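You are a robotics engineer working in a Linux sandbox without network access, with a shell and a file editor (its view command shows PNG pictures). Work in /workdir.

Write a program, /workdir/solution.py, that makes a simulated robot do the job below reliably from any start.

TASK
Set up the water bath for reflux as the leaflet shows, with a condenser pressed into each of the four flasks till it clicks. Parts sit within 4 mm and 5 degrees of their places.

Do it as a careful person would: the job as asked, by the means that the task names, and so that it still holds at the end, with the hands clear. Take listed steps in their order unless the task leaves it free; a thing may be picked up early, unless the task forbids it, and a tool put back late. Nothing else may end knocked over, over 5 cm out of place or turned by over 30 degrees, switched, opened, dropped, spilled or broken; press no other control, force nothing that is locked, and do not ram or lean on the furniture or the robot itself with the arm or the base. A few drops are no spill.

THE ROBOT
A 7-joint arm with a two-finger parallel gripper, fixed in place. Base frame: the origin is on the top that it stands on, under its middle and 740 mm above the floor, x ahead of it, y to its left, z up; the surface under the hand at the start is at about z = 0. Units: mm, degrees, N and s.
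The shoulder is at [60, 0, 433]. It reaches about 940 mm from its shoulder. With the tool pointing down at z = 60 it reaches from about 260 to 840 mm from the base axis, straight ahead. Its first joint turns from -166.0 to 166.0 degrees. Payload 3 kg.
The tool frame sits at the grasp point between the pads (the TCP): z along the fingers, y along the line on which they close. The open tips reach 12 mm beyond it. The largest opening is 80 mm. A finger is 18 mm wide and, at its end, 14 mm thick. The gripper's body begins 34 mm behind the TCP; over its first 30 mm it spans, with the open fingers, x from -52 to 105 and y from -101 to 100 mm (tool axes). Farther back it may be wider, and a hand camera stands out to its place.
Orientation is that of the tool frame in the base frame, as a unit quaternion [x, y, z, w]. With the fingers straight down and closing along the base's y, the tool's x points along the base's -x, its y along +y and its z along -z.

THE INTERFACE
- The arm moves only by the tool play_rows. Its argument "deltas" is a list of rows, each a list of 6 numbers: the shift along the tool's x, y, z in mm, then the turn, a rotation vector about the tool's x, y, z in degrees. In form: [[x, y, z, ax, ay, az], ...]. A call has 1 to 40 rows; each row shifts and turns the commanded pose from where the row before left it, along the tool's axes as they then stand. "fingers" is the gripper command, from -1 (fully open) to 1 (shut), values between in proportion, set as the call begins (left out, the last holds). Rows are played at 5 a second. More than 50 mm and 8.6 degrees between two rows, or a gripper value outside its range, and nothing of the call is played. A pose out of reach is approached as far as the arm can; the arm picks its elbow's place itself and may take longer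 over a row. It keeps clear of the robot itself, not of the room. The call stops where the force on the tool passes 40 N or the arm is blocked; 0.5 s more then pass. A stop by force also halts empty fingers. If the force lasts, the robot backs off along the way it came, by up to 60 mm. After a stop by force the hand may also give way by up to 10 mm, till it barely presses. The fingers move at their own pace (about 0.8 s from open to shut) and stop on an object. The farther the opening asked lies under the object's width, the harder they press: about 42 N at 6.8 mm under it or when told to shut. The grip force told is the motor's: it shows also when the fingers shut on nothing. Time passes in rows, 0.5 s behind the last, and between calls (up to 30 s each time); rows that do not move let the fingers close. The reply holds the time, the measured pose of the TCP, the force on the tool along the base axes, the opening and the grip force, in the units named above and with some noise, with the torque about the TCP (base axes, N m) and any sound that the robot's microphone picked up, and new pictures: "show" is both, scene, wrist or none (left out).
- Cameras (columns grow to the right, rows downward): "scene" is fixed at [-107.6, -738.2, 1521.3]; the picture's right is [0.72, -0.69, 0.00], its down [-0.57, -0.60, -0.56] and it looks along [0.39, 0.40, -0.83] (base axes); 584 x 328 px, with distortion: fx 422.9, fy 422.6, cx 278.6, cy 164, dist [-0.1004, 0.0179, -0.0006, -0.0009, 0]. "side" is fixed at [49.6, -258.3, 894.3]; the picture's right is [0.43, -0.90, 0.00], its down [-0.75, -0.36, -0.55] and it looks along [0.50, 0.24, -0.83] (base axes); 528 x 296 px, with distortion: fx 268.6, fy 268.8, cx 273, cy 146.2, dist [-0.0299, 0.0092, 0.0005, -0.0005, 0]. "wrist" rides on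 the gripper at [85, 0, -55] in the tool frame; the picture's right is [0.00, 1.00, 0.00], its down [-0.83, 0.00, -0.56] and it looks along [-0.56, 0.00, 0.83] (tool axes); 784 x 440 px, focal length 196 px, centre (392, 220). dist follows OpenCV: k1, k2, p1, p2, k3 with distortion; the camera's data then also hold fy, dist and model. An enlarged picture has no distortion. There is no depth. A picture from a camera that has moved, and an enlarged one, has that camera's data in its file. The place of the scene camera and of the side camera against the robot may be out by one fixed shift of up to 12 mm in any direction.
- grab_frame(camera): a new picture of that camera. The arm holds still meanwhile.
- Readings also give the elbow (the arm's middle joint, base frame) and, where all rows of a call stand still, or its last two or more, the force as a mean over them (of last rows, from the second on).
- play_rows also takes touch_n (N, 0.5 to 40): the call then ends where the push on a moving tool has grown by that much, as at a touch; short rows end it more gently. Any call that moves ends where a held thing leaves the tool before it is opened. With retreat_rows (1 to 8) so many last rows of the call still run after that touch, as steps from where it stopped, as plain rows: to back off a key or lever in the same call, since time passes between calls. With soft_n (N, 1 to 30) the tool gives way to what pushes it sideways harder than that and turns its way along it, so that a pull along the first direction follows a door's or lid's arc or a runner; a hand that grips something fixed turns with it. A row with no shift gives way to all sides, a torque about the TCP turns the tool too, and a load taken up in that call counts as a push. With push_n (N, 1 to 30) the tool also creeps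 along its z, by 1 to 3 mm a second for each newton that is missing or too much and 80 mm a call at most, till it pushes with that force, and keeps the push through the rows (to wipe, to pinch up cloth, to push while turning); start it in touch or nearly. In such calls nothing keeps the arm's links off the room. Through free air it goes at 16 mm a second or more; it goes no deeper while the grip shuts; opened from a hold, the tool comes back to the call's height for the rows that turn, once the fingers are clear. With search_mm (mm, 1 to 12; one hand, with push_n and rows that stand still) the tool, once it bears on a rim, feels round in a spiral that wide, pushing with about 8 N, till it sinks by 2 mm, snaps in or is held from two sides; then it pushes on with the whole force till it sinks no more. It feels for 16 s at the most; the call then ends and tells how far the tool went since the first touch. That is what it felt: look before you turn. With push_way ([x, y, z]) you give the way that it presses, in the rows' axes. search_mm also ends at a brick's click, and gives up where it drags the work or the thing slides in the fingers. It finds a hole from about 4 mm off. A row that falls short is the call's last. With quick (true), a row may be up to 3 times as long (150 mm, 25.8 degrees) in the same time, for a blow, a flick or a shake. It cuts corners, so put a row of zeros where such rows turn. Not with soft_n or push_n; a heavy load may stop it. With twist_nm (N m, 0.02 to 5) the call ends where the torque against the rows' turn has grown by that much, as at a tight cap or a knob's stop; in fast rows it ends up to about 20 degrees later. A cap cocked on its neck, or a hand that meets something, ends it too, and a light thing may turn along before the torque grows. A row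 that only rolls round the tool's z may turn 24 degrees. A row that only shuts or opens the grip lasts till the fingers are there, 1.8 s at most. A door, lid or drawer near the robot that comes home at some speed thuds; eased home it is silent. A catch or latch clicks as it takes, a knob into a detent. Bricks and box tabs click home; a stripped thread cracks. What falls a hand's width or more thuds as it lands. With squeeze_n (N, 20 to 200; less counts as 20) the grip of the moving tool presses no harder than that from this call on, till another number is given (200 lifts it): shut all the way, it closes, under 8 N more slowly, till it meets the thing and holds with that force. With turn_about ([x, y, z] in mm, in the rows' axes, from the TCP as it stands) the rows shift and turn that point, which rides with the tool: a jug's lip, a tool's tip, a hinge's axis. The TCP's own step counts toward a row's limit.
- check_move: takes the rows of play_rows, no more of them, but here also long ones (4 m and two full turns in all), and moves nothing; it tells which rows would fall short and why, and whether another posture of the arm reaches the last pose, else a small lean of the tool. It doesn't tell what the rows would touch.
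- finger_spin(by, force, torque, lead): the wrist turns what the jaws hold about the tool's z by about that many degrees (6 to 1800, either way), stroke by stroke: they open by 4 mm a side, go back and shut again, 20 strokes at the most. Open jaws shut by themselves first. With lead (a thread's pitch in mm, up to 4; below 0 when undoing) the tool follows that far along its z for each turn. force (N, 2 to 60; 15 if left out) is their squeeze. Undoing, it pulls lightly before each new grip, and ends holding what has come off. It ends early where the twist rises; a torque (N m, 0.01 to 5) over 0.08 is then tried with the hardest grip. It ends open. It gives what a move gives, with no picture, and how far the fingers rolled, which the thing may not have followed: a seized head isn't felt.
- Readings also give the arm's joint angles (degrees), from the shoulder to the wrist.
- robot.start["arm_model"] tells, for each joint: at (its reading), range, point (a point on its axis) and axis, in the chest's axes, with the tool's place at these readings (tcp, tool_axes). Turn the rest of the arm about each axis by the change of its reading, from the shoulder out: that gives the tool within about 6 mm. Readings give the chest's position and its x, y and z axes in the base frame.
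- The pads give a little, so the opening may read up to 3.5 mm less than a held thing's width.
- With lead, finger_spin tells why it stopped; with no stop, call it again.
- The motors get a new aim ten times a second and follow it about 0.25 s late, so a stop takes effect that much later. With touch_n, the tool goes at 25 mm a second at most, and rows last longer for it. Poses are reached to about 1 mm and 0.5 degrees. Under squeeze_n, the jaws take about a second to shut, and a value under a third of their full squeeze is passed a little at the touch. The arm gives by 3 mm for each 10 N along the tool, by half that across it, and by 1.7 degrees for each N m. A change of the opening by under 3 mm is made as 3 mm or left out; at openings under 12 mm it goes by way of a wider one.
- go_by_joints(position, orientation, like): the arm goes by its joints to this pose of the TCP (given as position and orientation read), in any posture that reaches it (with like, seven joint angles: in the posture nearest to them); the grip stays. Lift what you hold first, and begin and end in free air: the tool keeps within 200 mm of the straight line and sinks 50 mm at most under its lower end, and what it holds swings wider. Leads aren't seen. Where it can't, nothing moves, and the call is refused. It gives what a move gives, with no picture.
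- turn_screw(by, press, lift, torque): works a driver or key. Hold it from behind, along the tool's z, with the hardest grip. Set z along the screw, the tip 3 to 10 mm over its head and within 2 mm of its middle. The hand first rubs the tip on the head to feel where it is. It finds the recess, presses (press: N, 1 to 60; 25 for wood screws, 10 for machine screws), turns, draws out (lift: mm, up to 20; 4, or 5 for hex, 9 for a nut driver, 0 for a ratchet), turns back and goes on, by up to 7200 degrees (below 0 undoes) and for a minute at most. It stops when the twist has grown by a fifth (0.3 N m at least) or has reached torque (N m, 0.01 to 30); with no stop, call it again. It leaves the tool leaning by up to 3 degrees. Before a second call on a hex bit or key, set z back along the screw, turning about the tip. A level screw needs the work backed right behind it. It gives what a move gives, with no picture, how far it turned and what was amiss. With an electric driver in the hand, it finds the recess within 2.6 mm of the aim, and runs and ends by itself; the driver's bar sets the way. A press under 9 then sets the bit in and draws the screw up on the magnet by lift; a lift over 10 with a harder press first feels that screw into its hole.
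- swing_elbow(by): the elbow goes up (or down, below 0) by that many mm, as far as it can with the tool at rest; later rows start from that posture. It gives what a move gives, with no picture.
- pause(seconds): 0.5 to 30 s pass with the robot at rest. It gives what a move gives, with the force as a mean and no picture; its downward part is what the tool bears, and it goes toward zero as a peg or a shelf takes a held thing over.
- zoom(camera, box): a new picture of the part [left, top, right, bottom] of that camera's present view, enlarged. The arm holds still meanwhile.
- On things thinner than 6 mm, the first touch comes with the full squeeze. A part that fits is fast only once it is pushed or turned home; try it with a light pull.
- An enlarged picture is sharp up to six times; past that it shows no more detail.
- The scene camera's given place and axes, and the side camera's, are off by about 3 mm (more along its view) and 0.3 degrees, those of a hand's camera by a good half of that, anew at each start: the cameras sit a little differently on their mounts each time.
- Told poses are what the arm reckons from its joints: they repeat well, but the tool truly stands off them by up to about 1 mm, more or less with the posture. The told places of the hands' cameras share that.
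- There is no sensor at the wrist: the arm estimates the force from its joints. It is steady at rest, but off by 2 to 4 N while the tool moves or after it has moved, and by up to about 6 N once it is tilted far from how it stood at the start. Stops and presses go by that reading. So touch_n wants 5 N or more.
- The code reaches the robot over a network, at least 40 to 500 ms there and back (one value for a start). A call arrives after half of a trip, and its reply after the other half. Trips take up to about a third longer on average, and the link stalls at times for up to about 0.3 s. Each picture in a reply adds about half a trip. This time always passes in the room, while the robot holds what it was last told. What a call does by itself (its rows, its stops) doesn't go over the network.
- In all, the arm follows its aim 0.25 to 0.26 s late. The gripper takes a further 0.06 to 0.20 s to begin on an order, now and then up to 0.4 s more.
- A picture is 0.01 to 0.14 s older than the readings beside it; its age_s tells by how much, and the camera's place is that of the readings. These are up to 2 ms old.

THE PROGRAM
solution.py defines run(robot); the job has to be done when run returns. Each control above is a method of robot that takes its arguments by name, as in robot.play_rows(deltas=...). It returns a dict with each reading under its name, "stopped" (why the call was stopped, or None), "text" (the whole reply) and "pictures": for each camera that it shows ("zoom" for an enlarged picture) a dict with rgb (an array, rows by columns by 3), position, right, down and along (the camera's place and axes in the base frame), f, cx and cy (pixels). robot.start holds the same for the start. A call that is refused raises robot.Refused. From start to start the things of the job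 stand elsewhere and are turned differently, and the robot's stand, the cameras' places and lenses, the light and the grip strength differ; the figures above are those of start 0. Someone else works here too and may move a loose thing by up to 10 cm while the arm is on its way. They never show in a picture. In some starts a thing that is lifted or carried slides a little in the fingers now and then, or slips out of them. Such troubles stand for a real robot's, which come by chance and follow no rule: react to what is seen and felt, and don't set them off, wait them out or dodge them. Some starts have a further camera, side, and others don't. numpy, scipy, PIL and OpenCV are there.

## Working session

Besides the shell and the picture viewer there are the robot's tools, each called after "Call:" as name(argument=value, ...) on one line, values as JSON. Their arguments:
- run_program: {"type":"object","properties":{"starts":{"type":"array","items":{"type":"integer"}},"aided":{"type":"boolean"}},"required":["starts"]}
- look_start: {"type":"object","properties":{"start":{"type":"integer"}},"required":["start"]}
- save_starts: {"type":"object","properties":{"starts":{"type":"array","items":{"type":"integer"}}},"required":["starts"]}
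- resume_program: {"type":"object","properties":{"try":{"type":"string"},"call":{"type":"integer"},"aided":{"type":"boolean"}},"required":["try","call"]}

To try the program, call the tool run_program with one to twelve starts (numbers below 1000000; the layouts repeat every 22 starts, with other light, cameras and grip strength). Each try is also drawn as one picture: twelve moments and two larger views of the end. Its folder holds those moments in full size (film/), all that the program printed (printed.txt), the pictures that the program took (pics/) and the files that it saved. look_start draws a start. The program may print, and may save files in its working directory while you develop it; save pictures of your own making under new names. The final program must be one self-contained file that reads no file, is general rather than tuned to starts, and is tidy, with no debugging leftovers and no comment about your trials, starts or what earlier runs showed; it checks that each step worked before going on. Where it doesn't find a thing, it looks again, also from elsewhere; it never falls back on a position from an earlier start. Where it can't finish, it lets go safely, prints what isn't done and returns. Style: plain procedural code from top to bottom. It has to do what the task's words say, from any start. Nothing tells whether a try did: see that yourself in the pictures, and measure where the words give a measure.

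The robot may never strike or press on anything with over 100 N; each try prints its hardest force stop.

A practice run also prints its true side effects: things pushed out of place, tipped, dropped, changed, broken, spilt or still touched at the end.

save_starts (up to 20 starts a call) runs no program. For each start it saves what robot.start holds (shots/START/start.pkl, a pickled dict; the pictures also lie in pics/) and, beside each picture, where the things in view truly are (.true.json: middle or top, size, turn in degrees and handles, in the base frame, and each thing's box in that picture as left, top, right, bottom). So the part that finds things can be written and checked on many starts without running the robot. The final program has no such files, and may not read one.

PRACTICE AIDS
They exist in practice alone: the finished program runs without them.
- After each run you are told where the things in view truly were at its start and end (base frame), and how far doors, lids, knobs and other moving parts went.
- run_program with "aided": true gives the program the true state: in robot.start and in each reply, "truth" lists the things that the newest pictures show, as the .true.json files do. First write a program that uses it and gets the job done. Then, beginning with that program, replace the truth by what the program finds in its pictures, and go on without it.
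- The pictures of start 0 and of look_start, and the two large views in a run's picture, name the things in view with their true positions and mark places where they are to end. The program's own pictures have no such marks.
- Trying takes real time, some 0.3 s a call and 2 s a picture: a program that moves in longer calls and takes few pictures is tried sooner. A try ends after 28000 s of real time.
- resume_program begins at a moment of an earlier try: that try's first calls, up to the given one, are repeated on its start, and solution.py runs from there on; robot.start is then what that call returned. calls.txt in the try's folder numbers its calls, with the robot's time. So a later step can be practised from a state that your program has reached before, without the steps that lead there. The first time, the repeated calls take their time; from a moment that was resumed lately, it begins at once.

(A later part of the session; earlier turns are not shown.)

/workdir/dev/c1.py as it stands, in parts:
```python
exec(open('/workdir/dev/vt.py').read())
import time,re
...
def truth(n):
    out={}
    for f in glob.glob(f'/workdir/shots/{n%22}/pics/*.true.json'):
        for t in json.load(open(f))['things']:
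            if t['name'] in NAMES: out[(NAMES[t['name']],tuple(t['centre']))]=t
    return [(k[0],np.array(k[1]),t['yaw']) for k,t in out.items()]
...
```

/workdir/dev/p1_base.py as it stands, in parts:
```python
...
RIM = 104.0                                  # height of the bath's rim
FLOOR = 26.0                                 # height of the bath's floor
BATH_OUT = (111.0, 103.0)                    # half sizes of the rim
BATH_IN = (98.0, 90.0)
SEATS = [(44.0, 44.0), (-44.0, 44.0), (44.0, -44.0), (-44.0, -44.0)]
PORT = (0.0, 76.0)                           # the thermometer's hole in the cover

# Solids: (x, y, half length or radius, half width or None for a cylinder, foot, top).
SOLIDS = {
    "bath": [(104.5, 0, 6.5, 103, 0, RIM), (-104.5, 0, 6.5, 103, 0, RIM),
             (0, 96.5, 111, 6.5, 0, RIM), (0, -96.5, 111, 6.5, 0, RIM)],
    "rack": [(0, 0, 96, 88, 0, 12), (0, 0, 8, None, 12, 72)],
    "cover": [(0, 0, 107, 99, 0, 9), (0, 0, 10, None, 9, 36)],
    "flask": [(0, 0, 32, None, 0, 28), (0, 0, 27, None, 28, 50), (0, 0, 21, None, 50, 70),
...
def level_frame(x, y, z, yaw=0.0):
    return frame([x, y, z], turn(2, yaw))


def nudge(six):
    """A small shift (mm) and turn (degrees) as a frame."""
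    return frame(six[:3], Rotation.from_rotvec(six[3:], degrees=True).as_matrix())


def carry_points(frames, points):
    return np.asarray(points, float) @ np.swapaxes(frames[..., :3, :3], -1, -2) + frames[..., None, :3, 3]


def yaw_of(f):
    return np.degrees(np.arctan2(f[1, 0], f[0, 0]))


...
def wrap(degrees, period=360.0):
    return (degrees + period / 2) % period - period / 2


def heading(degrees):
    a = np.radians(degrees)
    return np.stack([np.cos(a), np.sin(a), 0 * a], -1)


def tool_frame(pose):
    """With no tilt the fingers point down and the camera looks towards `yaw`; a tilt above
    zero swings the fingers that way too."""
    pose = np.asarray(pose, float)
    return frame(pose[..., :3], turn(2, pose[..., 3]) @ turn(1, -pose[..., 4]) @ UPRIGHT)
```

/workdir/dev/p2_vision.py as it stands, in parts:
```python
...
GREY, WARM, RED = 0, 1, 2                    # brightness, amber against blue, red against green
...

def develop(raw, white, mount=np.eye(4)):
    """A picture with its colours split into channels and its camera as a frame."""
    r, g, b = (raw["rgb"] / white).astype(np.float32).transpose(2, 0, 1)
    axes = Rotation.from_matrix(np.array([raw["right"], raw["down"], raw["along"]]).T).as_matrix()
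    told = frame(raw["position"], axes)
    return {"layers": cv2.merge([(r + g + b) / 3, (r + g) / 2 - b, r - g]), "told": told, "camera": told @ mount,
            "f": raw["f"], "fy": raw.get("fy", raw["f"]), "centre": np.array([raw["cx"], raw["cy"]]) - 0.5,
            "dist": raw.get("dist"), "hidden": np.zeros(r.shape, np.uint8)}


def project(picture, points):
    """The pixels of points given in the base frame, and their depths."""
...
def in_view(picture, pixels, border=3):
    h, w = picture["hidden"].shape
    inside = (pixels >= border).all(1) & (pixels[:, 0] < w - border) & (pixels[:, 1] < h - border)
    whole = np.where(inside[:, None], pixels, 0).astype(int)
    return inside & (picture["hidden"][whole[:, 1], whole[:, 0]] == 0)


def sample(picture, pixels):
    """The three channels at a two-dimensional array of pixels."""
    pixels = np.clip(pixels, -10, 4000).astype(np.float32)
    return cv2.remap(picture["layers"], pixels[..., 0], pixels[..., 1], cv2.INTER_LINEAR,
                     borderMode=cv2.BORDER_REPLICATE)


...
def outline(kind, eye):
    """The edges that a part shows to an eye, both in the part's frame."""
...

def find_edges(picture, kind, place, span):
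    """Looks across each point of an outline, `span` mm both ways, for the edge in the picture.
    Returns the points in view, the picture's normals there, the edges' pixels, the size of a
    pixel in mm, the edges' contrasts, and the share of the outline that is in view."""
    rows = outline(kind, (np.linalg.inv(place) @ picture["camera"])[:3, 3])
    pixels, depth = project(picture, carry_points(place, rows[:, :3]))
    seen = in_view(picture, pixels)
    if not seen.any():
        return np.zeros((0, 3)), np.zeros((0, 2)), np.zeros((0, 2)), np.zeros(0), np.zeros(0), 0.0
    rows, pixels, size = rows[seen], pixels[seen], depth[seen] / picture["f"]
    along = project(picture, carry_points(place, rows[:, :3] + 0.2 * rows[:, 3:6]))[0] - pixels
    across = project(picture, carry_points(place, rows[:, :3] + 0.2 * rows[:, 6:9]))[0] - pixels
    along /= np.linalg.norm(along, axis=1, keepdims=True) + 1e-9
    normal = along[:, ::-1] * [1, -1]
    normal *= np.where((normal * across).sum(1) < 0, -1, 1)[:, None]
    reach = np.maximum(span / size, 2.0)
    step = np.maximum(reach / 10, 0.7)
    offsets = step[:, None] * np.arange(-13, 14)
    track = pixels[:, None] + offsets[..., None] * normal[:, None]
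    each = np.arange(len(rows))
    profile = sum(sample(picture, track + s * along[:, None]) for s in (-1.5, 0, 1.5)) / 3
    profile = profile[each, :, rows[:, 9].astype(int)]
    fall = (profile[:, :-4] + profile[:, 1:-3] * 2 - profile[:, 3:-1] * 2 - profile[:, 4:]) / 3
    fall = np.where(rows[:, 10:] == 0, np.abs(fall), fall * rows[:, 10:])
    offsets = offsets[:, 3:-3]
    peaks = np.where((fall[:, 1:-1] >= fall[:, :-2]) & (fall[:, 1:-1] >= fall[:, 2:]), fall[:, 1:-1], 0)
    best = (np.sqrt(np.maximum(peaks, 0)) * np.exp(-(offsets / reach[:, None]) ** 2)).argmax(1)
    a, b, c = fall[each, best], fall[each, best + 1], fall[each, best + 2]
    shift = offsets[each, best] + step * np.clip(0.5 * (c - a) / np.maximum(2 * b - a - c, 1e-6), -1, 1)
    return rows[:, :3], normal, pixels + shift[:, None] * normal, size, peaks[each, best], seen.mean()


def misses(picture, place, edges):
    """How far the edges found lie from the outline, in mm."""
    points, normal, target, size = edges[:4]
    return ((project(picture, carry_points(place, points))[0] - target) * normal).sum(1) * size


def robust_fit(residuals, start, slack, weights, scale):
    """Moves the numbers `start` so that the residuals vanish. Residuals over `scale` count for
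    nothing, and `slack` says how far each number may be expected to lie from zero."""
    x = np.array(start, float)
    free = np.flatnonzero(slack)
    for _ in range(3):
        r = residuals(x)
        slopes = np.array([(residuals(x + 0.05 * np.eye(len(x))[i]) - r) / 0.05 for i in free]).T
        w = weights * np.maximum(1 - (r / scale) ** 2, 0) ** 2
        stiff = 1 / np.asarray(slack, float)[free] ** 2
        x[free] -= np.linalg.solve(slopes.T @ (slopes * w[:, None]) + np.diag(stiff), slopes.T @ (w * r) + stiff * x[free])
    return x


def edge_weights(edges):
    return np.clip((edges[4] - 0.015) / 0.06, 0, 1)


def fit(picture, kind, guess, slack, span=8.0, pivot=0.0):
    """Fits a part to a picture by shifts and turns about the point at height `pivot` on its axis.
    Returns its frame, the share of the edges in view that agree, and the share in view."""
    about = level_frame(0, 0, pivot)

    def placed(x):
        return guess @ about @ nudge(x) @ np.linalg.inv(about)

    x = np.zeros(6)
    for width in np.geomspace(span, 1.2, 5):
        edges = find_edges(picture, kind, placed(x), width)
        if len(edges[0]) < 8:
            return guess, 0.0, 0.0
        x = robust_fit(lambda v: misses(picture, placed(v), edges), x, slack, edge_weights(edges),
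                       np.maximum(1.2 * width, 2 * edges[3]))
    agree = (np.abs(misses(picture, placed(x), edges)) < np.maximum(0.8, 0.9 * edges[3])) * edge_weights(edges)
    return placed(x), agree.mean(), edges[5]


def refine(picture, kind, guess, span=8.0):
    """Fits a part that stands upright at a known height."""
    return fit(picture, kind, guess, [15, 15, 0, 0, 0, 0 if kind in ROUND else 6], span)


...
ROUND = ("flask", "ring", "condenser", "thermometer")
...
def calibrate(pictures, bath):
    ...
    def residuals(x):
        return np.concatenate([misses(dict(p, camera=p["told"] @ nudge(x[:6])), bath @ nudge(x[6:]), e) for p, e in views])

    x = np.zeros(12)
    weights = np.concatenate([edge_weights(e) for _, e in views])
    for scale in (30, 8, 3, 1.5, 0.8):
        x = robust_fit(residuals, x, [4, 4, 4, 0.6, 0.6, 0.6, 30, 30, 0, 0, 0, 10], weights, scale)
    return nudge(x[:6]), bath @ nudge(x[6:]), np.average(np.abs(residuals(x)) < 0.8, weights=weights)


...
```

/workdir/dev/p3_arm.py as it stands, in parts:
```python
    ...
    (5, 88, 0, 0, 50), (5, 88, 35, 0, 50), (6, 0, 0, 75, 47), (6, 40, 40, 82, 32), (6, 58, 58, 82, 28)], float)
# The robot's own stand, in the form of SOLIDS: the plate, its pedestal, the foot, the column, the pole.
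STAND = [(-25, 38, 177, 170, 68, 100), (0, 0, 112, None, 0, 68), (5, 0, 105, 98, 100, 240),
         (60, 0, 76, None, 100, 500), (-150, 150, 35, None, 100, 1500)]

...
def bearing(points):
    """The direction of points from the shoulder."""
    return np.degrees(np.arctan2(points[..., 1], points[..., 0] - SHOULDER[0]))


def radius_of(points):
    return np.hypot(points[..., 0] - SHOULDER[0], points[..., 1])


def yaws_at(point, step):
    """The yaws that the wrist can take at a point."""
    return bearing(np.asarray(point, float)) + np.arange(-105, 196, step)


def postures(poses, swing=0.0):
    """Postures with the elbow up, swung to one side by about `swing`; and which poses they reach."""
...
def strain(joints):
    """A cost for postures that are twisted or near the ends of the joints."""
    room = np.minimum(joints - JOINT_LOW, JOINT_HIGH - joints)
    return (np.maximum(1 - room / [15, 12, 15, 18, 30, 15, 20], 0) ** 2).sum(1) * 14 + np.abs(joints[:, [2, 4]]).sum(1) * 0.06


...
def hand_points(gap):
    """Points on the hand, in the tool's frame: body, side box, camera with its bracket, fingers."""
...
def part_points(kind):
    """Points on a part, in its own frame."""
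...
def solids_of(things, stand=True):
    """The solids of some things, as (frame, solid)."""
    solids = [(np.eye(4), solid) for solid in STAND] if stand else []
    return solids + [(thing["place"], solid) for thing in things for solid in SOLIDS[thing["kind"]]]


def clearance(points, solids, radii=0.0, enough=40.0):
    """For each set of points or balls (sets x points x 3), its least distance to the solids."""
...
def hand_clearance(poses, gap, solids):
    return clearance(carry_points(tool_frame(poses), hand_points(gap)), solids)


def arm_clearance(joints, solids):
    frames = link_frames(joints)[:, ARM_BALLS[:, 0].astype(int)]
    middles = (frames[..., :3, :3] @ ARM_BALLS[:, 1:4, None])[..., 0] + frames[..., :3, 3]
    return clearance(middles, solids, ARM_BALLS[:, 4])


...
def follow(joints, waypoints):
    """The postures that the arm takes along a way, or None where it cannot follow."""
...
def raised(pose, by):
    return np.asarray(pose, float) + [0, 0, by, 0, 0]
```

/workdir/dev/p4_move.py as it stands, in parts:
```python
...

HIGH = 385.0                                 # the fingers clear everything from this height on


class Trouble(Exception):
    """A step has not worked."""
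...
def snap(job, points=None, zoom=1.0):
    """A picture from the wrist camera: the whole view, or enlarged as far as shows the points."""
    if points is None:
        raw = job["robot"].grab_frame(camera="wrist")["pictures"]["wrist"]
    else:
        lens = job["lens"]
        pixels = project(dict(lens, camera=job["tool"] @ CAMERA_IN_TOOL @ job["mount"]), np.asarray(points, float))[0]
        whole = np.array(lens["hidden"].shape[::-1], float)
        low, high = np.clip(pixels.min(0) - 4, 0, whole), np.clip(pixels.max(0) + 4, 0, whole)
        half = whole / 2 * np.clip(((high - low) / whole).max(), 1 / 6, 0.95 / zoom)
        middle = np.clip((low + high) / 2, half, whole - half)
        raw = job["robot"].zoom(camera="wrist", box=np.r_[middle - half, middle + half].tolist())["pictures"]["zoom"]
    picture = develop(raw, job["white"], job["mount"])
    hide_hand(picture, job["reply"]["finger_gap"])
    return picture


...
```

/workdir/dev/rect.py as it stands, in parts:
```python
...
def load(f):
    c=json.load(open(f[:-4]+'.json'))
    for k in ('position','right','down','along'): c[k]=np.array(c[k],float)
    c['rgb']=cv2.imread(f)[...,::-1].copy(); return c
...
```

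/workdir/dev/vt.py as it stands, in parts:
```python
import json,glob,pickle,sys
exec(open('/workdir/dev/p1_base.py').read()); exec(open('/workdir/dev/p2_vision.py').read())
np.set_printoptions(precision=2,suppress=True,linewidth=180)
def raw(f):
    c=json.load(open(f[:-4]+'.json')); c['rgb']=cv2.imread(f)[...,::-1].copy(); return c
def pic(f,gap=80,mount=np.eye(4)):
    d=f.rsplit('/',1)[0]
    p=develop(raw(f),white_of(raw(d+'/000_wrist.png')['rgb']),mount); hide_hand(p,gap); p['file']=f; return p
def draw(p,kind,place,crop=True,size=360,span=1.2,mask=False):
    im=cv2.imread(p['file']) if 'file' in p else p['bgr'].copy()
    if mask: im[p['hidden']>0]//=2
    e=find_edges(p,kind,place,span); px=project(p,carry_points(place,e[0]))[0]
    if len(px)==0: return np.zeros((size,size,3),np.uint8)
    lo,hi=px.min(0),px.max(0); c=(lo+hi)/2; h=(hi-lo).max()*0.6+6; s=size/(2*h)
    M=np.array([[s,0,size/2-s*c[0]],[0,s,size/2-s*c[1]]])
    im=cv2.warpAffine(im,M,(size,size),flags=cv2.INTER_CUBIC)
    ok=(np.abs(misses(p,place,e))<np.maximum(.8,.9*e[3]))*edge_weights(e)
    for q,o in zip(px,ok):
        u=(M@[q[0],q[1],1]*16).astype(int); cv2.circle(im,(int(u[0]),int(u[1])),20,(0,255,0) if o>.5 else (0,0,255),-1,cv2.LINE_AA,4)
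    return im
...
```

View /workdir/v/z.png

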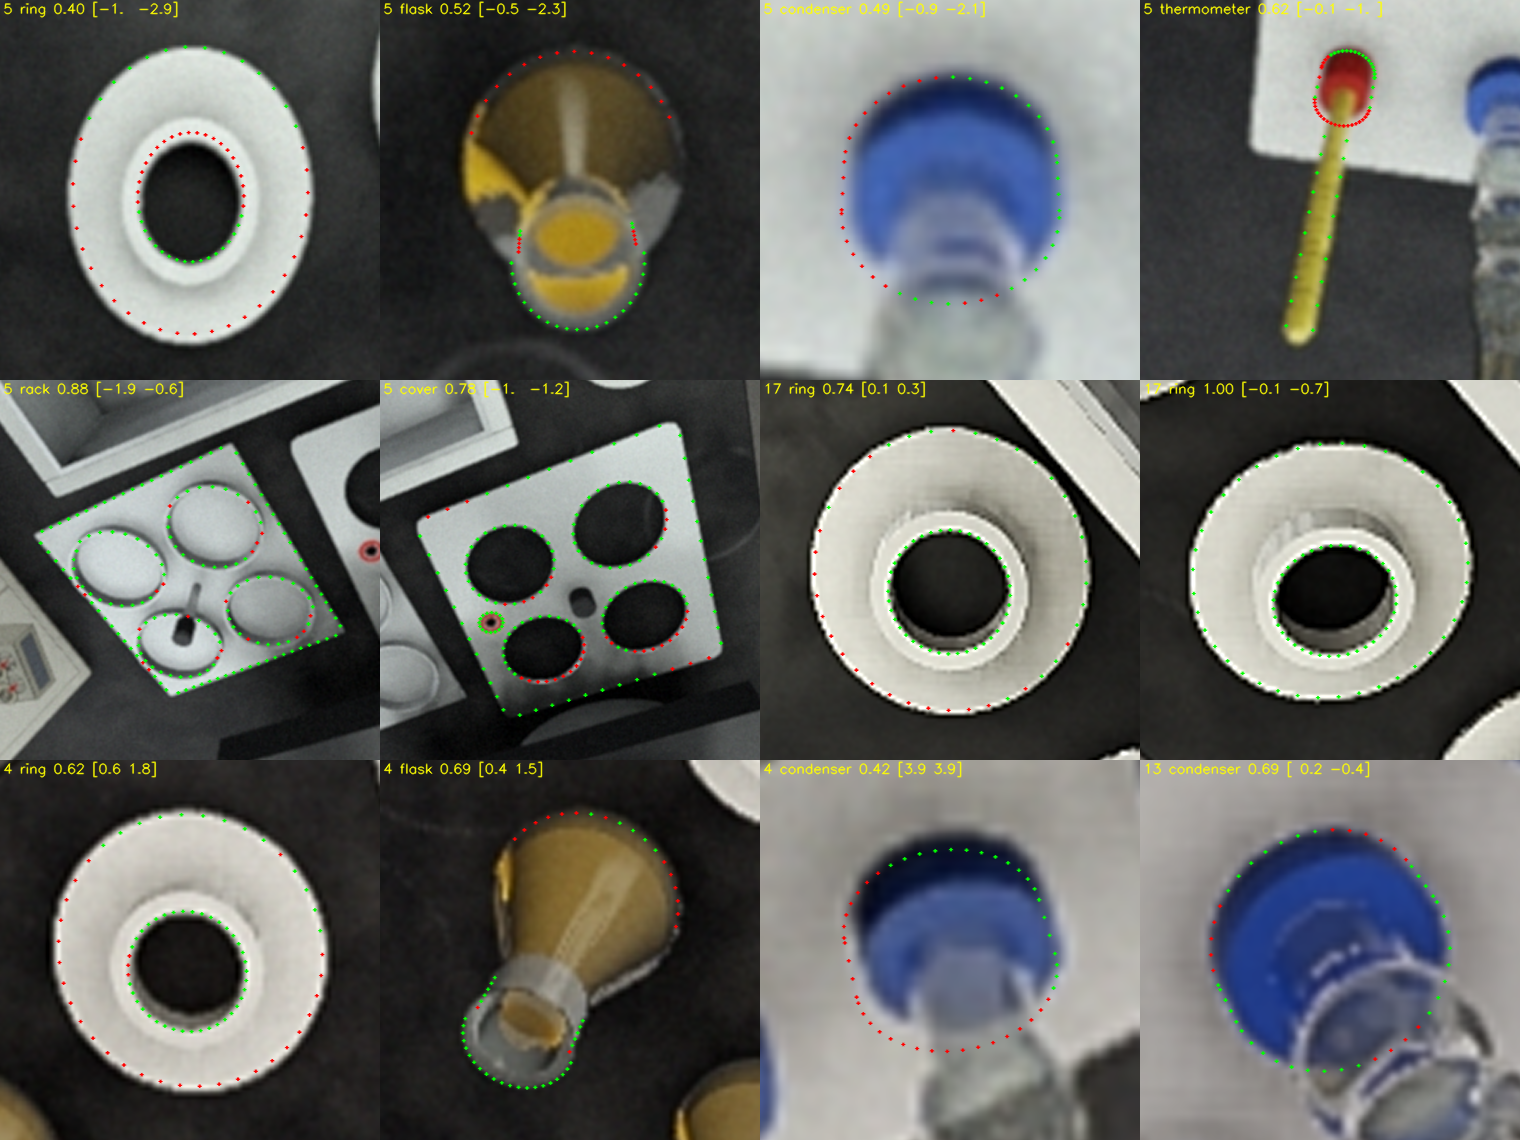

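```bash
cd /workdir; cat > dev/c3.py <<'EOF'
__name__='x'
exec(open('/workdir/dev/c1.py').read())
for n in (1,4,5,11,13,17):
    d=f'/workdir/runs/009_start{n}'
    mount,bath=np.load(d+'/cal.npy'); T=truth(n)
    s=f'{n}: '
    for g in (1.0,1.6,2.2):
        res=[]
        for f in sorted(glob.glob(d+'/pics/*zoom.png'))[-3:]:
            p=pic(f,80,mount)
            p['layers'][...,0]=np.maximum(p['layers'][...,0],0)**g
            for k,q,yw in T:
                if k!='ring': continue
                pl,sc,sh=refine(p,k,level_frame(q[0],q[1],0))
                if sh<0.99 or sc<0.3: continue
                e=find_edges(p,k,pl,2.5); m=misses(p,pl,e); r=np.hypot(*e[0][:,:2].T)
                ok=e[4]>0.15
                res.append((np.mean(m[ok&(r>30)]),np.mean(m[ok&(r<30)]),e[3].mean(),sc))
        res=np.array(res); s+=f' g{g}: {np.nanmean(res,0).round(2)}'
    print(s,len(res))
EOF
python3 dev/c3.py
```

```text
1:  g1.0: [-1.27  0.93  1.21  0.52] g1.6: [-1.01  0.7   1.21  0.74] g2.2: [-0.83  0.55  1.21  0.84] 12
4:  g1.0: [-1.18  0.71  1.15  0.61] g1.6: [-1.01  0.55  1.15  0.69] g2.2: [-0.9   0.45  1.15  0.76] 11
5:  g1.0: [-1.52  1.12  1.19  0.45] g1.6: [-1.21  0.77  1.19  0.62] g2.2: [-0.97  0.55  1.19  0.78] 10
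11:  g1.0: [-1.43  1.14  1.29  0.48] g1.6: [-1.13  0.77  1.28  0.67] g2.2: [-0.87  0.54  1.28  0.84] 8
13:  g1.0: [-1.    0.79  1.31  0.8 ] g1.6: [-0.81  0.62  1.31  0.9 ] g2.2: [-0.69  0.52  1.31  0.93] 8
17:  g1.0: [-0.74  0.65  1.28  0.79] g1.6: [-0.65  0.6   1.28  0.8 ] g2.2: [-0.62  0.59  1.28  0.8 ] 10
```

```bash
cd /workdir; python3 - <<'EOF'
import re
s=open('dev/p2_vision.py').read()
a=s.index('def find_edges'); b=s.index('def robust_fit')
new='''def find_edges(picture, kind, place, span):
    """Looks across each point of an outline, `span` mm both ways, for the edge in the picture."""
    rows = outline(kind, (np.linalg.inv(place) @ picture["camera"])[:3, 3])
    pixels, depth = project(picture, carry_points(place, rows[:, :3]))
    seen = in_view(picture, pixels)
    if seen.sum() < 8:
        return None
    rows, pixels, size = rows[seen], pixels[seen], depth[seen] / picture["f"]
    along = project(picture, carry_points(place, rows[:, :3] + 0.2 * rows[:, 3:6]))[0] - pixels
    across = project(picture, carry_points(place, rows[:, :3] + 0.2 * rows[:, 6:9]))[0] - pixels
    along /= np.linalg.norm(along, axis=1, keepdims=True) + 1e-9
    normal = along[:, ::-1] * [1, -1]
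    normal *= np.where((normal * across).sum(1) < 0, -1, 1)[:, None]
    reach = np.maximum(span / size, 2.5)
    step = np.maximum(reach / 10, 0.7)
    offsets = step[:, None] * np.arange(-13, 14)
    track = pixels[:, None] + offsets[..., None] * normal[:, None]
    each = np.arange(len(rows))
    profile = sum(sample(picture, track + s * along[:, None]) for s in (-1.5, 0, 1.5)) / 3
    profile = profile[each, :, rows[:, 9].astype(int)]
    signed = (profile[:, :-4] + profile[:, 1:-3] * 2 - profile[:, 3:-1] * 2 - profile[:, 4:]) / 3
    fall = np.where(rows[:, 10:] == 0, np.abs(signed), signed * rows[:, 10:])
    offsets = offsets[:, 3:-3]
    peaks = np.where((fall[:, 1:-1] >= fall[:, :-2]) & (fall[:, 1:-1] >= fall[:, 2:]), fall[:, 1:-1], 0)
    best = (np.sqrt(np.maximum(peaks, 0)) * np.exp(-(offsets / reach[:, None]) ** 2)).argmax(1)
    a, b, c = fall[each, best], fall[each, best + 1], fall[each, best + 2]
    shift = offsets[each, best] + step * np.clip(0.5 * (c - a) / np.maximum(2 * b - a - c, 1e-6), -1, 1)
    return {"points": rows[:, :3], "normal": normal, "pixels": pixels + shift[:, None] * normal, "size": size,
            "weight": np.clip((peaks[each, best] - 0.015) / 0.06, 0, 1), "shown": seen.mean(),
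            "step": np.clip(signed[each, best + 1] / 0.3, -1, 1) * (rows[:, 9] == GREY)}


def misses(picture, place, edges):
    """How far the edges found lie from the outline, in mm. Bright faces bloom into dark ones."""
    off = project(picture, carry_points(place, edges["points"]))[0] - edges["pixels"]
    return ((off * edges["normal"]).sum(1) + picture["bloom"] * edges["step"]) * edges["size"]


def agreement(picture, place, edges):
    return (np.abs(misses(picture, place, edges)) < np.maximum(0.8, 1.1 * edges["size"])) * edges["weight"]


'''
s=s[:a]+new+s[b:]
a=s.index('def edge_weights'); b=s.index('def fit(')
s=s[:a]+s[b:]
s=s.replace('''        if len(edges[0]) < 8:
            return guess, 0.0, 0.0
        x = robust_fit(lambda v: misses(picture, placed(v), edges), x, slack, edge_weights(edges),
                       np.maximum(1.2 * width, 2 * edges[3]))
    agree = (np.abs(misses(picture, placed(x), edges)) < np.maximum(0.8, 0.9 * edges[3])) * edge_weights(edges)
    return placed(x), agree.mean(), edges[5]
''','''        if edges is None:
            return guess, 0.0, 0.0
        x = robust_fit(lambda v: misses(picture, placed(v), edges), x, slack, edges["weight"],
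                       np.maximum(1.2 * width, 2.5 * edges["size"]))
    return placed(x), agreement(picture, placed(x), edges).mean(), edges["shown"]
''')
s=s.replace('def develop(raw, white, mount=np.eye(4)):','def develop(raw, white, mount=np.eye(4), bloom=0.7):').replace('''"dist": raw.get("dist"), "hidden"''','''"dist": raw.get("dist"), "bloom": bloom, "hidden"''')
s=s.replace('''        return np.concatenate([misses(dict(p, camera=p["told"] @ nudge(x[:6])), bath @ nudge(x[6:]), e) for p, e in views])

    x = np.zeros(12)
    weights = np.concatenate([edge_weights(e) for _, e in views])
    for scale in (30, 8, 3, 1.5, 0.8):
        x = robust_fit(residuals, x, [4, 4, 4, 0.6, 0.6, 0.6, 30, 30, 0, 0, 0, 10], weights, scale)
    return nudge(x[:6]), bath @ nudge(x[6:]), np.average(np.abs(residuals(x)) < 0.8, weights=weights)
''','''        return np.concatenate([misses(dict(p, camera=p["told"] @ nudge(x[:6]), bloom=x[12]), bath @ nudge(x[6:12]), e)
                               for p, e in views])

    x = np.zeros(13)
    weights = np.concatenate([e["weight"] for _, e in views])
    for scale in (30, 8, 3, 1.5, 0.8):
        x = robust_fit(residuals, x, [4, 4, 4, 0.6, 0.6, 0.6, 30, 30, 0, 0, 0, 10, 2], weights, scale)
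    return nudge(x[:6]), x[12], bath @ nudge(x[6:12]), np.average(np.abs(residuals(x)) < 0.8, weights=weights)
''')
open('dev/p2_vision.py','w').write(s)
s=open('dev/vt.py').read()
s=s.replace("def pic(f,gap=80,mount=np.eye(4)):","def pic(f,gap=80,mount=np.eye(4),bloom=0.7):").replace("['rgb']),mount)","['rgb']),mount,bloom)")
s=s.replace("e=find_edges(p,kind,place,span); px=project(p,carry_points(place,e[0]))[0]\n    if len(px)==0: return np.zeros((size,size,3),np.uint8)","e=find_edges(p,kind,place,span)\n    if e is None: return np.zeros((size,size,3),np.uint8)\n    px=project(p,carry_points(place,e['points']))[0]")
s=s.replace("ok=(np.abs(misses(p,place,e))<np.maximum(.8,.9*e[3]))*edge_weights(e)","ok=agreement(p,place,e)")
open('dev/vt.py','w').write(s)
EOF
cat > dev/c4.py <<'EOF'
__name__='x'
exec(open('/workdir/dev/c1.py').read())
from scipy.optimize import least_squares
S=[]
for n in (1,4,5,11,13,17):
    d=f'/workdir/runs/009_start{n}'
    mount,bath=np.load(d+'/cal.npy'); T=truth(n)
    fs=sorted(glob.glob(d+'/pics/*zoom.png'))
    V=[];R=[]
    for f in fs[:6]:
        p=pic(f,80,mount); pl=refine(p,'bath',bath,4)[0]; V.append((p,find_edges(p,'bath',pl,2.0)))
    for f in fs[6:]:
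        p=pic(f,80,mount)
        for k,q,yw in T:
            if k!='ring': continue
            pl,sc,sh=refine(p,k,level_frame(q[0],q[1],0))
            if sh>0.99 and sc>0.5: R.append((p,find_edges(p,k,pl,2.0),pl,q))
    S.append((n,bath,V,R))
def res(x,split=False):
    g=x[:5]; out=[]; parts=[]
    for i,(n,bath,V,R) in enumerate(S):
        y=x[5+10*i:15+10*i]; B=bath@nudge([y[6],y[7],g[0],0,0,y[8]])
        for p,e in V:
            P=e['points'].copy()
            for ax in (0,1):
                for h,dg in ((BATH_OUT[ax],g[1+ax]),(BATH_IN[ax],g[3+ax])):
                    m=np.isclose(np.abs(e['points'][:,ax]),h); P[m,ax]+=np.sign(P[m,ax])*dg
            r=misses(dict(p,camera=p['told']@nudge(y[:6]),bloom=y[9]),B,dict(e,points=P))*e['weight']
            out.append(r*0.5); parts.append((n,np.median(np.abs(r))))
        for p,e,pl,q in R:
            pp=dict(p,camera=p['told']@nudge(y[:6]),bloom=y[9])
            out.append(misses(pp,level_frame(q[0],q[1],0),e)*e['weight']*0.15)
        out.append(y[:6]/[2,2,2,.2,.2,.2]*0.15)
    return parts if split else np.concatenate(out)
r=least_squares(res,np.zeros(65),loss='soft_l1',f_scale=0.2)
print('rim,out,in',r.x[:5]+[RIM,*BATH_OUT,*BATH_IN]); print(r.x[5:].reshape(-1,10))
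print(np.array([m for _,m in res(r.x,True)]).reshape(-1,6))
EOF
time python3 dev/c4.py
```

```text
rim,out,in [104.31 111.32 103.5   98.29  90.32]
[[-1.36 -0.54 -0.55 -0.    0.09 -0.07 -0.13 -0.41 -0.09  0.59]
 [-0.08  1.16  3.61  0.52  0.12 -0.29 -0.2   0.26  0.27  0.57]
 [ 1.52 -2.22  3.68 -0.21 -0.27 -0.06 -0.24  0.22 -0.11  0.75]
 [ 0.22  0.05  1.11  0.01  0.17 -0.07 -0.23 -0.37  0.24  0.8 ]
 [-1.58 -0.74 -3.51  0.05  0.32 -0.08  0.01 -0.13 -0.09  0.54]
 [ 1.56  1.11 -1.15  0.1  -0.12  0.23  0.03 -0.1  -0.05  0.33]]
[[0.23 0.19 0.19 0.13 0.11 0.2 ]
 [0.17 0.22 0.18 0.12 0.26 0.21]
 [0.27 0.2  0.27 0.22 0.21 0.14]
 [0.17 0.14 0.18 0.16 0.11 0.09]
 [0.28 0.17 0.13 0.17 0.11 0.11]
 [0.29 0.19 0.13 0.17 0.1  0.14]]
real	0m11.428s
user	0m12.916s
sys	0m0.493s
```

```bash
cd /workdir; python3 - <<'EOF'
s=open('dev/p1_base.py').read()
s=s.replace('''BATH_OUT = (111.0, 103.0)                    # half sizes of the rim
BATH_IN = (98.0, 90.0)''','''BATH_OUT = (111.3, 103.4)                    # half sizes of the rim
BATH_IN = (98.2, 90.2)''')
s=s.replace('''PORT = (0.0, 76.0)                           # the thermometer's hole in the cover
''','''PORT = (0.0, 76.0)                           # the thermometer's hole in the cover
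# What the holder holds: the kind, its place along the holder and the height of its foot.
SLOTS = [("condenser", x, 36.0) for x in (-105.0, -55.0, -5.0, 45.0)] + [("thermometer", 100.0, 10.0)]
''')
s=s.replace('''    "rack": [(0, 0, 96''','''    "leaflet": [(0, 330 + 10 * k, 330, 130 - 10 * k, 0, 33 * k + 33) for k in range(8)],
    "rack": [(0, 0, 96''')
open('dev/p1_base.py','w').write(s)
s=open('dev/p3_arm.py').read()
s=s.replace('''# The robot's own stand, in the form of SOLIDS: the plate, its pedestal, the foot, the column, the pole.
STAND = [(-25''','''# The bench and the robot's stand, in the form of SOLIDS: plate, pedestal, foot, column and pole.
STAND = [(0, 0, 2000, 2000, -50, 0), (-25''').replace('''(0, 0, 112, None, 0, 68), (5, 0, 105, 98, 100, 240),
         (60''','''(0, 0, 112, None, 0, 68),
         (5, 0, 105, 98, 100, 240), (60''')
s+='''def at_height(pose, z):
    return np.r_[pose[:2], z, pose[3:]]


'''
open('dev/p3_arm.py','w').write(s)
s=open('dev/p4_move.py').read()
s=s.replace('HIGH = 385.0                                 # the fingers clear everything from this height on\n\n\n','\n')
s=s.replace('job["white"], job["mount"])','job["white"], job["mount"], job["bloom"])')
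open('dev/p4_move.py','w').write(s)
EOF
cat > dev/p3b_plan.py <<'EOF'
# ---------------------------------------------------------------- planning a part's way

HIGH = 385.0                                 # the fingers clear everything from this height on
PAD = 3.0                                    # the pads' middle lies this far beyond the tool's origin
STANDOFF = 60.0                              # a part is looked at from this far over its grip
# For each kind: its width where it is held, the jaws' opening round it, the heights at which it
# can be held (the best first), the lift that frees it, the height over its place at which it is
# looked at in the hand, and the height at which it first meets what it fits into.
HOLD = {"rack": dict(width=16, gap=44, heights=(62, 66), free=10, hover=100, entry=78),
        "flask": dict(width=28, gap=54, heights=(94, 99), free=10, hover=95, entry=10),
        "cover": dict(width=20, gap=44, heights=(26, 30), free=10, hover=60, entry=7),
        "ring": dict(width=44, gap=62, heights=(19, 22), free=10, hover=56, entry=38),
        "thermometer": dict(width=7, gap=26, heights=(162, 169, 175), free=62, hover=70, entry=52),
        "condenser": dict(width=18, gap=38, heights=(158, 164), free=36, hover=45, entry=26)}


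def grip_poses(place, grips):
    """The hand's poses on an upright part. A grip is (yaw, tilt, the height of the pads on the
    part, how far they stop short of its axis)."""
    yaws, tilts, heights, short = np.asarray(grips, float).T
    poses = np.c_[place[:3, 3] - (short * np.sign(tilts))[:, None] * heading(yaws), yaws, tilts]
    poses[:, 2] += heights
    poses[:, :3] -= PAD * tool_frame(poses)[:, :3, 2]
    return poses


def rate(kind, place, grips, solids):
    """The costs of grips on a part at a place, endless where they cannot be had, and their postures."""
    poses, gap = grip_poses(place, grips), HOLD[kind]["gap"]
    cost, best = np.full(len(poses), np.inf), np.zeros((len(poses), 7))
    good = np.flatnonzero(hand_clearance(poses, gap, [(place, solid) for solid in SOLIDS[kind]]) > 0.8)
    room = hand_clearance(poses[good], gap, solids)
    good, room = good[room > 1.5], room[room > 1.5]
    for swing in (0, 35, -35) if len(good) else ():
        joints, there = postures(poses[good], swing)
        least = np.minimum(room, arm_clearance(joints, solids) - 3)
        price = np.where(there & (least > 1.5), strain(joints) + 120 / np.maximum(least, 1), np.inf)
        better = price < cost[good]
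        cost[good[better]], best[good[better]] = price[better], joints[better]
    return cost, best


def room_along(way, points, solids):
    """The least clearance of points that ride with the tool along a way."""
    return clearance(carry_points(tool_frame(np.vstack([way[0], along(way, 12, 5)])), points), solids).min()


def passable(joints, way, points, solids, margin):
    """The posture at the end of a way that the arm can follow with room to spare, else None."""
    if room_along(way, points, solids) < margin:
        return None
    taken = follow(joints, way)
    if taken is None or arm_clearance(taken, solids).min() < min(margin, arm_clearance(taken[:1], solids)[0] - 1):
        return None
    return taken[-1]


def ways_up(pose, free, height):
    """Ways from a pose up to a height: straight, or aside after a first straight lift."""
    clear = raised(pose, free)
    yield [clear, at_height(pose, height)]
    for far in (35, 70, 120):
        for lift in (30, 0):
            for side in (0, 180, 30, -30, 60, -60, 90, -90, 135, -135):
                aside = at_height(pose, min(clear[2] + lift, height)) + np.r_[far * heading(bearing(pose) + side), 0, 0]
                yield [clear, aside, at_height(aside, height)]


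def way_in(kind, pose, joints, solids):
    """The open hand's way from on high down to a grip, and the posture that it starts from."""
    points = hand_points(HOLD[kind]["gap"])
    margin = min(10, room_along([pose, pose], points, solids)) - 0.5
    over = passable(joints, [pose, raised(pose, STANDOFF)], points, solids, margin)
    for way in ways_up(pose, STANDOFF, HIGH) if over is not None else ():
        top = passable(over, way, points, solids, margin)
        if top is not None:
            return way[::-1], top
    return None, None


def way_across(kind, place, start, end, joints, solids):
    """The lowest way on which a part gets from its place to over the hand's pose `end`."""
    hold = HOLD[kind]
    points = np.vstack([hand_points(hold["width"]), carry_points(np.linalg.inv(tool_frame(start)) @ place, part_points(kind))])
    clear, over = raised(start, hold["free"]), raised(end, hold["hover"])
    joints = follow(joints, [start, clear])
    margin = min(8, room_along([clear, clear], points, solids) - 0.5)
    heights = np.arange(max(clear[2], over[2]), 520, 25)
    for way in ways_up(start, hold["free"], heights[0]) if joints is not None and margin > 0 else ():
        for height in heights:
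            way[-1] = at_height(way[-1], height)
            cross = [way[-1], at_height(end, height)]
            if room_along(way, points, solids) < margin:
                break
            if room_along(cross, points, solids) > 12:
                if passable(joints[-1], way + cross[1:] + [over], points, solids, margin) is not None:
                    return way + cross[1:] + [over]
                break
    return None


def pairings(part, goal, tilt, solids):
    """The grips of one tilt that serve both at a part's place and at a goal, as (cost, grip at
    the place, grip at the goal, posture at the place)."""
    kind, place = part["kind"], part["place"]
    heights = HOLD[kind]["heights"]
    yaws = yaws_at(place[:3, 3], 15 if tilt < 25 else 7.5)
    grips = np.stack(np.meshgrid(yaws, sorted({tilt, -tilt}), heights, (0, 4) if tilt else 0, indexing="ij"), -1).reshape(-1, 4)
    take, joints = rate(kind, place, grips, solids)
    take = take + 0.5 * tilt + 0.6 * (grips[:, 2] - heights[0]) + 1.5 * grips[:, 3]
    if kind in ROUND:
        swivel, turning = wrap(bearing(goal[:3, 3]) - bearing(place[:3, 3])), 0.03 * np.abs(yaws[:, None] - yaws)
    else:
        swivel, turning = wrap(yaw_of(goal) - yaw_of(place), 180 if kind == "rack" else 360), np.where(np.eye(len(yaws)), 0, np.inf)
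    ends = grips + [swivel, 0, 0, 0]
    put = np.full(len(ends), np.inf)
    needed = np.tile(np.isfinite(take).reshape(len(yaws), -1).any(0), len(yaws))
    if needed.any():
        put[needed] = rate(kind, goal, ends[needed], solids)[0]
    total = put.reshape(1, len(yaws), -1) + turning[..., None]
    cost = take + total.min(1).ravel()
    end_yaws = (yaws + swivel)[total.argmin(1).ravel()]
    return [(cost[i], grips[i], np.r_[end_yaws[i], grips[i, 1:]], joints[i]) for i in np.flatnonzero(np.isfinite(cost))]


def plans(things, part, goal):
    """Ways to take a part to a goal, the best first."""
    kind = part["kind"]
    solids = solids_of([thing for thing in things if thing is not part])
    options = []
    for tilt in (0, 10, 20, 26, 31, 36, 41, 46, 51, np.inf):
        options.sort(key=lambda option: -option[0])
        for _ in range(8):
            if not options or options[-1][0] > 0.5 * tilt + 22:
                break
            cost, grip, end_grip, joints = options.pop()
            start, end = grip_poses(part["place"], [grip])[0], grip_poses(goal, [end_grip])[0]
            down, top = way_in(kind, start, joints, solids)
            across = down and way_across(kind, part["place"], start, end, joints, solids)
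            if across:
                yield {"grip": grip, "down": down, "joints": top, "across": across, "cost": cost, "start": start}
        if tilt < np.inf:
            options += pairings(part, goal, tilt, solids)


EOF
cat > dev/q1.py <<'EOF'
__name__='x'
exec(open('/workdir/dev/c1.py').read())
exec(open('/workdir/dev/p3_arm.py').read()); exec(open('/workdir/dev/p3b_plan.py').read())
BATH={1:(304,417,45),18:(304,417,45),4:(510,-119,0),20:(510,-119,0),14:(510,-19,0),15:(510,131,0),11:(170,-540,90),13:(170,-540,90),17:(290,-474,135)}
def world(n):
    T=truth(n); b=BATH.get(n,(510,81,0)); bath=level_frame(b[0],b[1],0,b[2])
    th=[{'kind':'bath','place':bath},{'kind':'leaflet','place':bath}]
    for k,q,yw in T:
        if k=='holder': continue
        th.append({'kind':k,'place':level_frame(q[0],q[1],{'condenser':36,'thermometer':10}.get(k,0),yw),'set':False})
        if k=='thermometer': th.append({'kind':'holder','place':level_frame(q[0],q[1],0,yw+180)@level_frame(-100,0,0)})
    return bath,th
for n in map(int,sys.argv[1:]):
    bath,th=world(n); out=f'{n}:'
    seats=sorted(SEATS,key=lambda s:-radius_of((bath@level_frame(*s,0))[:3,3]))
    for kind,goals in (('rack',[(0,0,26)]),('flask',[(*s,29) for s in seats]),('cover',[(0,0,98)]),('ring',[(*s,102) for s in seats]),('thermometer',[(*PORT,55)]),('condenser',[(*s,113) for s in seats])):
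        for g in goals:
            c=[t for t in th if t['kind']==kind and not t['set']]
            if not c: continue
            part=min(c,key=lambda t:abs(radius_of(t['place'][:3,3])-520)); goal=bath@level_frame(*g)
            t=time.time(); p=next(plans(th,part,goal),None); t=time.time()-t
            if p is None: out+=f' {kind[:2]}:NONE({t:.0f}s)'
            elif p['cost']>25 or t>3 or len(p['across'])>4: out+=f" {kind[:2]}:c{p['cost']:.0f} y{p['grip'][0]-bearing(p['start']):.0f} t{p['grip'][1]:.0f} h{p['grip'][2]:.0f}/{p['grip'][3]:.0f} z{p['across'][-2][2]:.0f}{'A' if len(p['across'])>4 else ''}{'D' if len(p['down'])>2 else ''}({t:.0f}s)"
            else: out+=' '+kind[:2]
            part['place']=goal; part['set']=True
    print(out,flush=True)
EOF
(time python3 dev/q1.py 0 10 11 &  python3 dev/q1.py 18 17 6; wait) 2>&1
```

```text
0: ra:c22 y-15 t-10 h62/0 z191AD(7s) fl fl fl:c30 y0 t20 h99/0 z276(1s) fl:c39 y30 t31 h94/0 z271(2s) co:c38 y7 t-26 h30/0 z191(13s) ri:c26 y90 t0 h22/0 z183(0s) ri:c26 y135 t0 h22/0 z183(0s) ri:c36 y105 t0 h22/0 z183(1s) ri:c26 y45 t0 h22/0 z183(0s) th:c26 y-0 t10 h169/0 z397AD(1s) co co co co:c7 y45 t0 h158/0 z469A(0s)
10: ra:NONE(21s) fl fl fl:c40 y172 t-36 h94/0 z270(3s) fl:c40 y0 t36 h94/0 z270(2s) co:c37 y7 t-26 h30/0 z191(17s) ri:c26 y90 t0 h22/0 z183(0s) ri:c26 y135 t0 h22/0 z183(0s) ri:c41 y105 t10 h22/0 z183(3s) ri:c26 y45 t0 h22/0 z183(0s) th:NONE(3s) co co co:c8 y0 t0 h158/0 z469AD(0s) co:c27 y0 t10 h158/4 z469AD(1s)
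11: ra fl:c30 y15 t-10 h94/0 z221(0s) fl fl:c27 y-105 t-10 h94/0 z221AD(1s) fl:c33 y-0 t-26 h94/0 z221(2s) co:c31 y165 t-20 h30/0 z191(1s) ri:c26 y60 t0 h22/0 z183(0s) ri:c47 y-105 t10 h22/0 z183(3s) ri:c26 y180 t0 h22/0 z183(0s) ri:c59 y-105 t20 h22/0 z183(4s) th:NONE(7s) co co co co:c34 y0 t-20 h158/0 z319(1s)

real	1m41.285s
user	1m42.936s
sys	0m1.211s
18: ra:NONE(171s) fl fl fl:c39 y15 t31 h99/0 z276(2s) fl:c49 y0 t41 h99/4 z275(5s) co:c34 y180 t20 h30/0 z191AD(3s) ri:c26 y90 t0 h22/0 z183(0s) ri:c26 y120 t0 h22/0 z183(0s) ri:c26 y180 t0 h22/0 z183(0s) ri:c28 y30 t0 h22/0 z183(1s) th:c34 y0 t20 h175/0 z403(1s) co co co co:c13 y30 t10 h158/0 z469A(1s)
17: ra fl fl:c19 y-30 t0 h94/0 z221AD(0s) fl:c30 y135 t-10 h94/0 z221AD(3s) fl:c34 y135 t-10 h94/0 z221AD(4s) co ri:c40 y-90 t10 h22/0 z183(2s) ri:c26 y-75 t0 h22/0 z183(0s) ri:c26 y0 t0 h22/0 z183(0s) ri:c38 y150 t0 h22/0 z183AD(4s) th co co co co
6: ra:c20 y-15 t-10 h62/0 z191(37s) fl fl fl:c42 y165 t-41 h94/0 z270(4s) fl:c42 y0 t36 h99/0 z275(3s) co:NONE(102s) ri:c33 y105 t0 h22/0 z183(1s) ri:c26 y135 t0 h22/0 z183(0s) ri:c26 y120 t0 h22/0 z183(0s) ri:c26 y30 t0 h22/0 z183(0s) th co co co co
```

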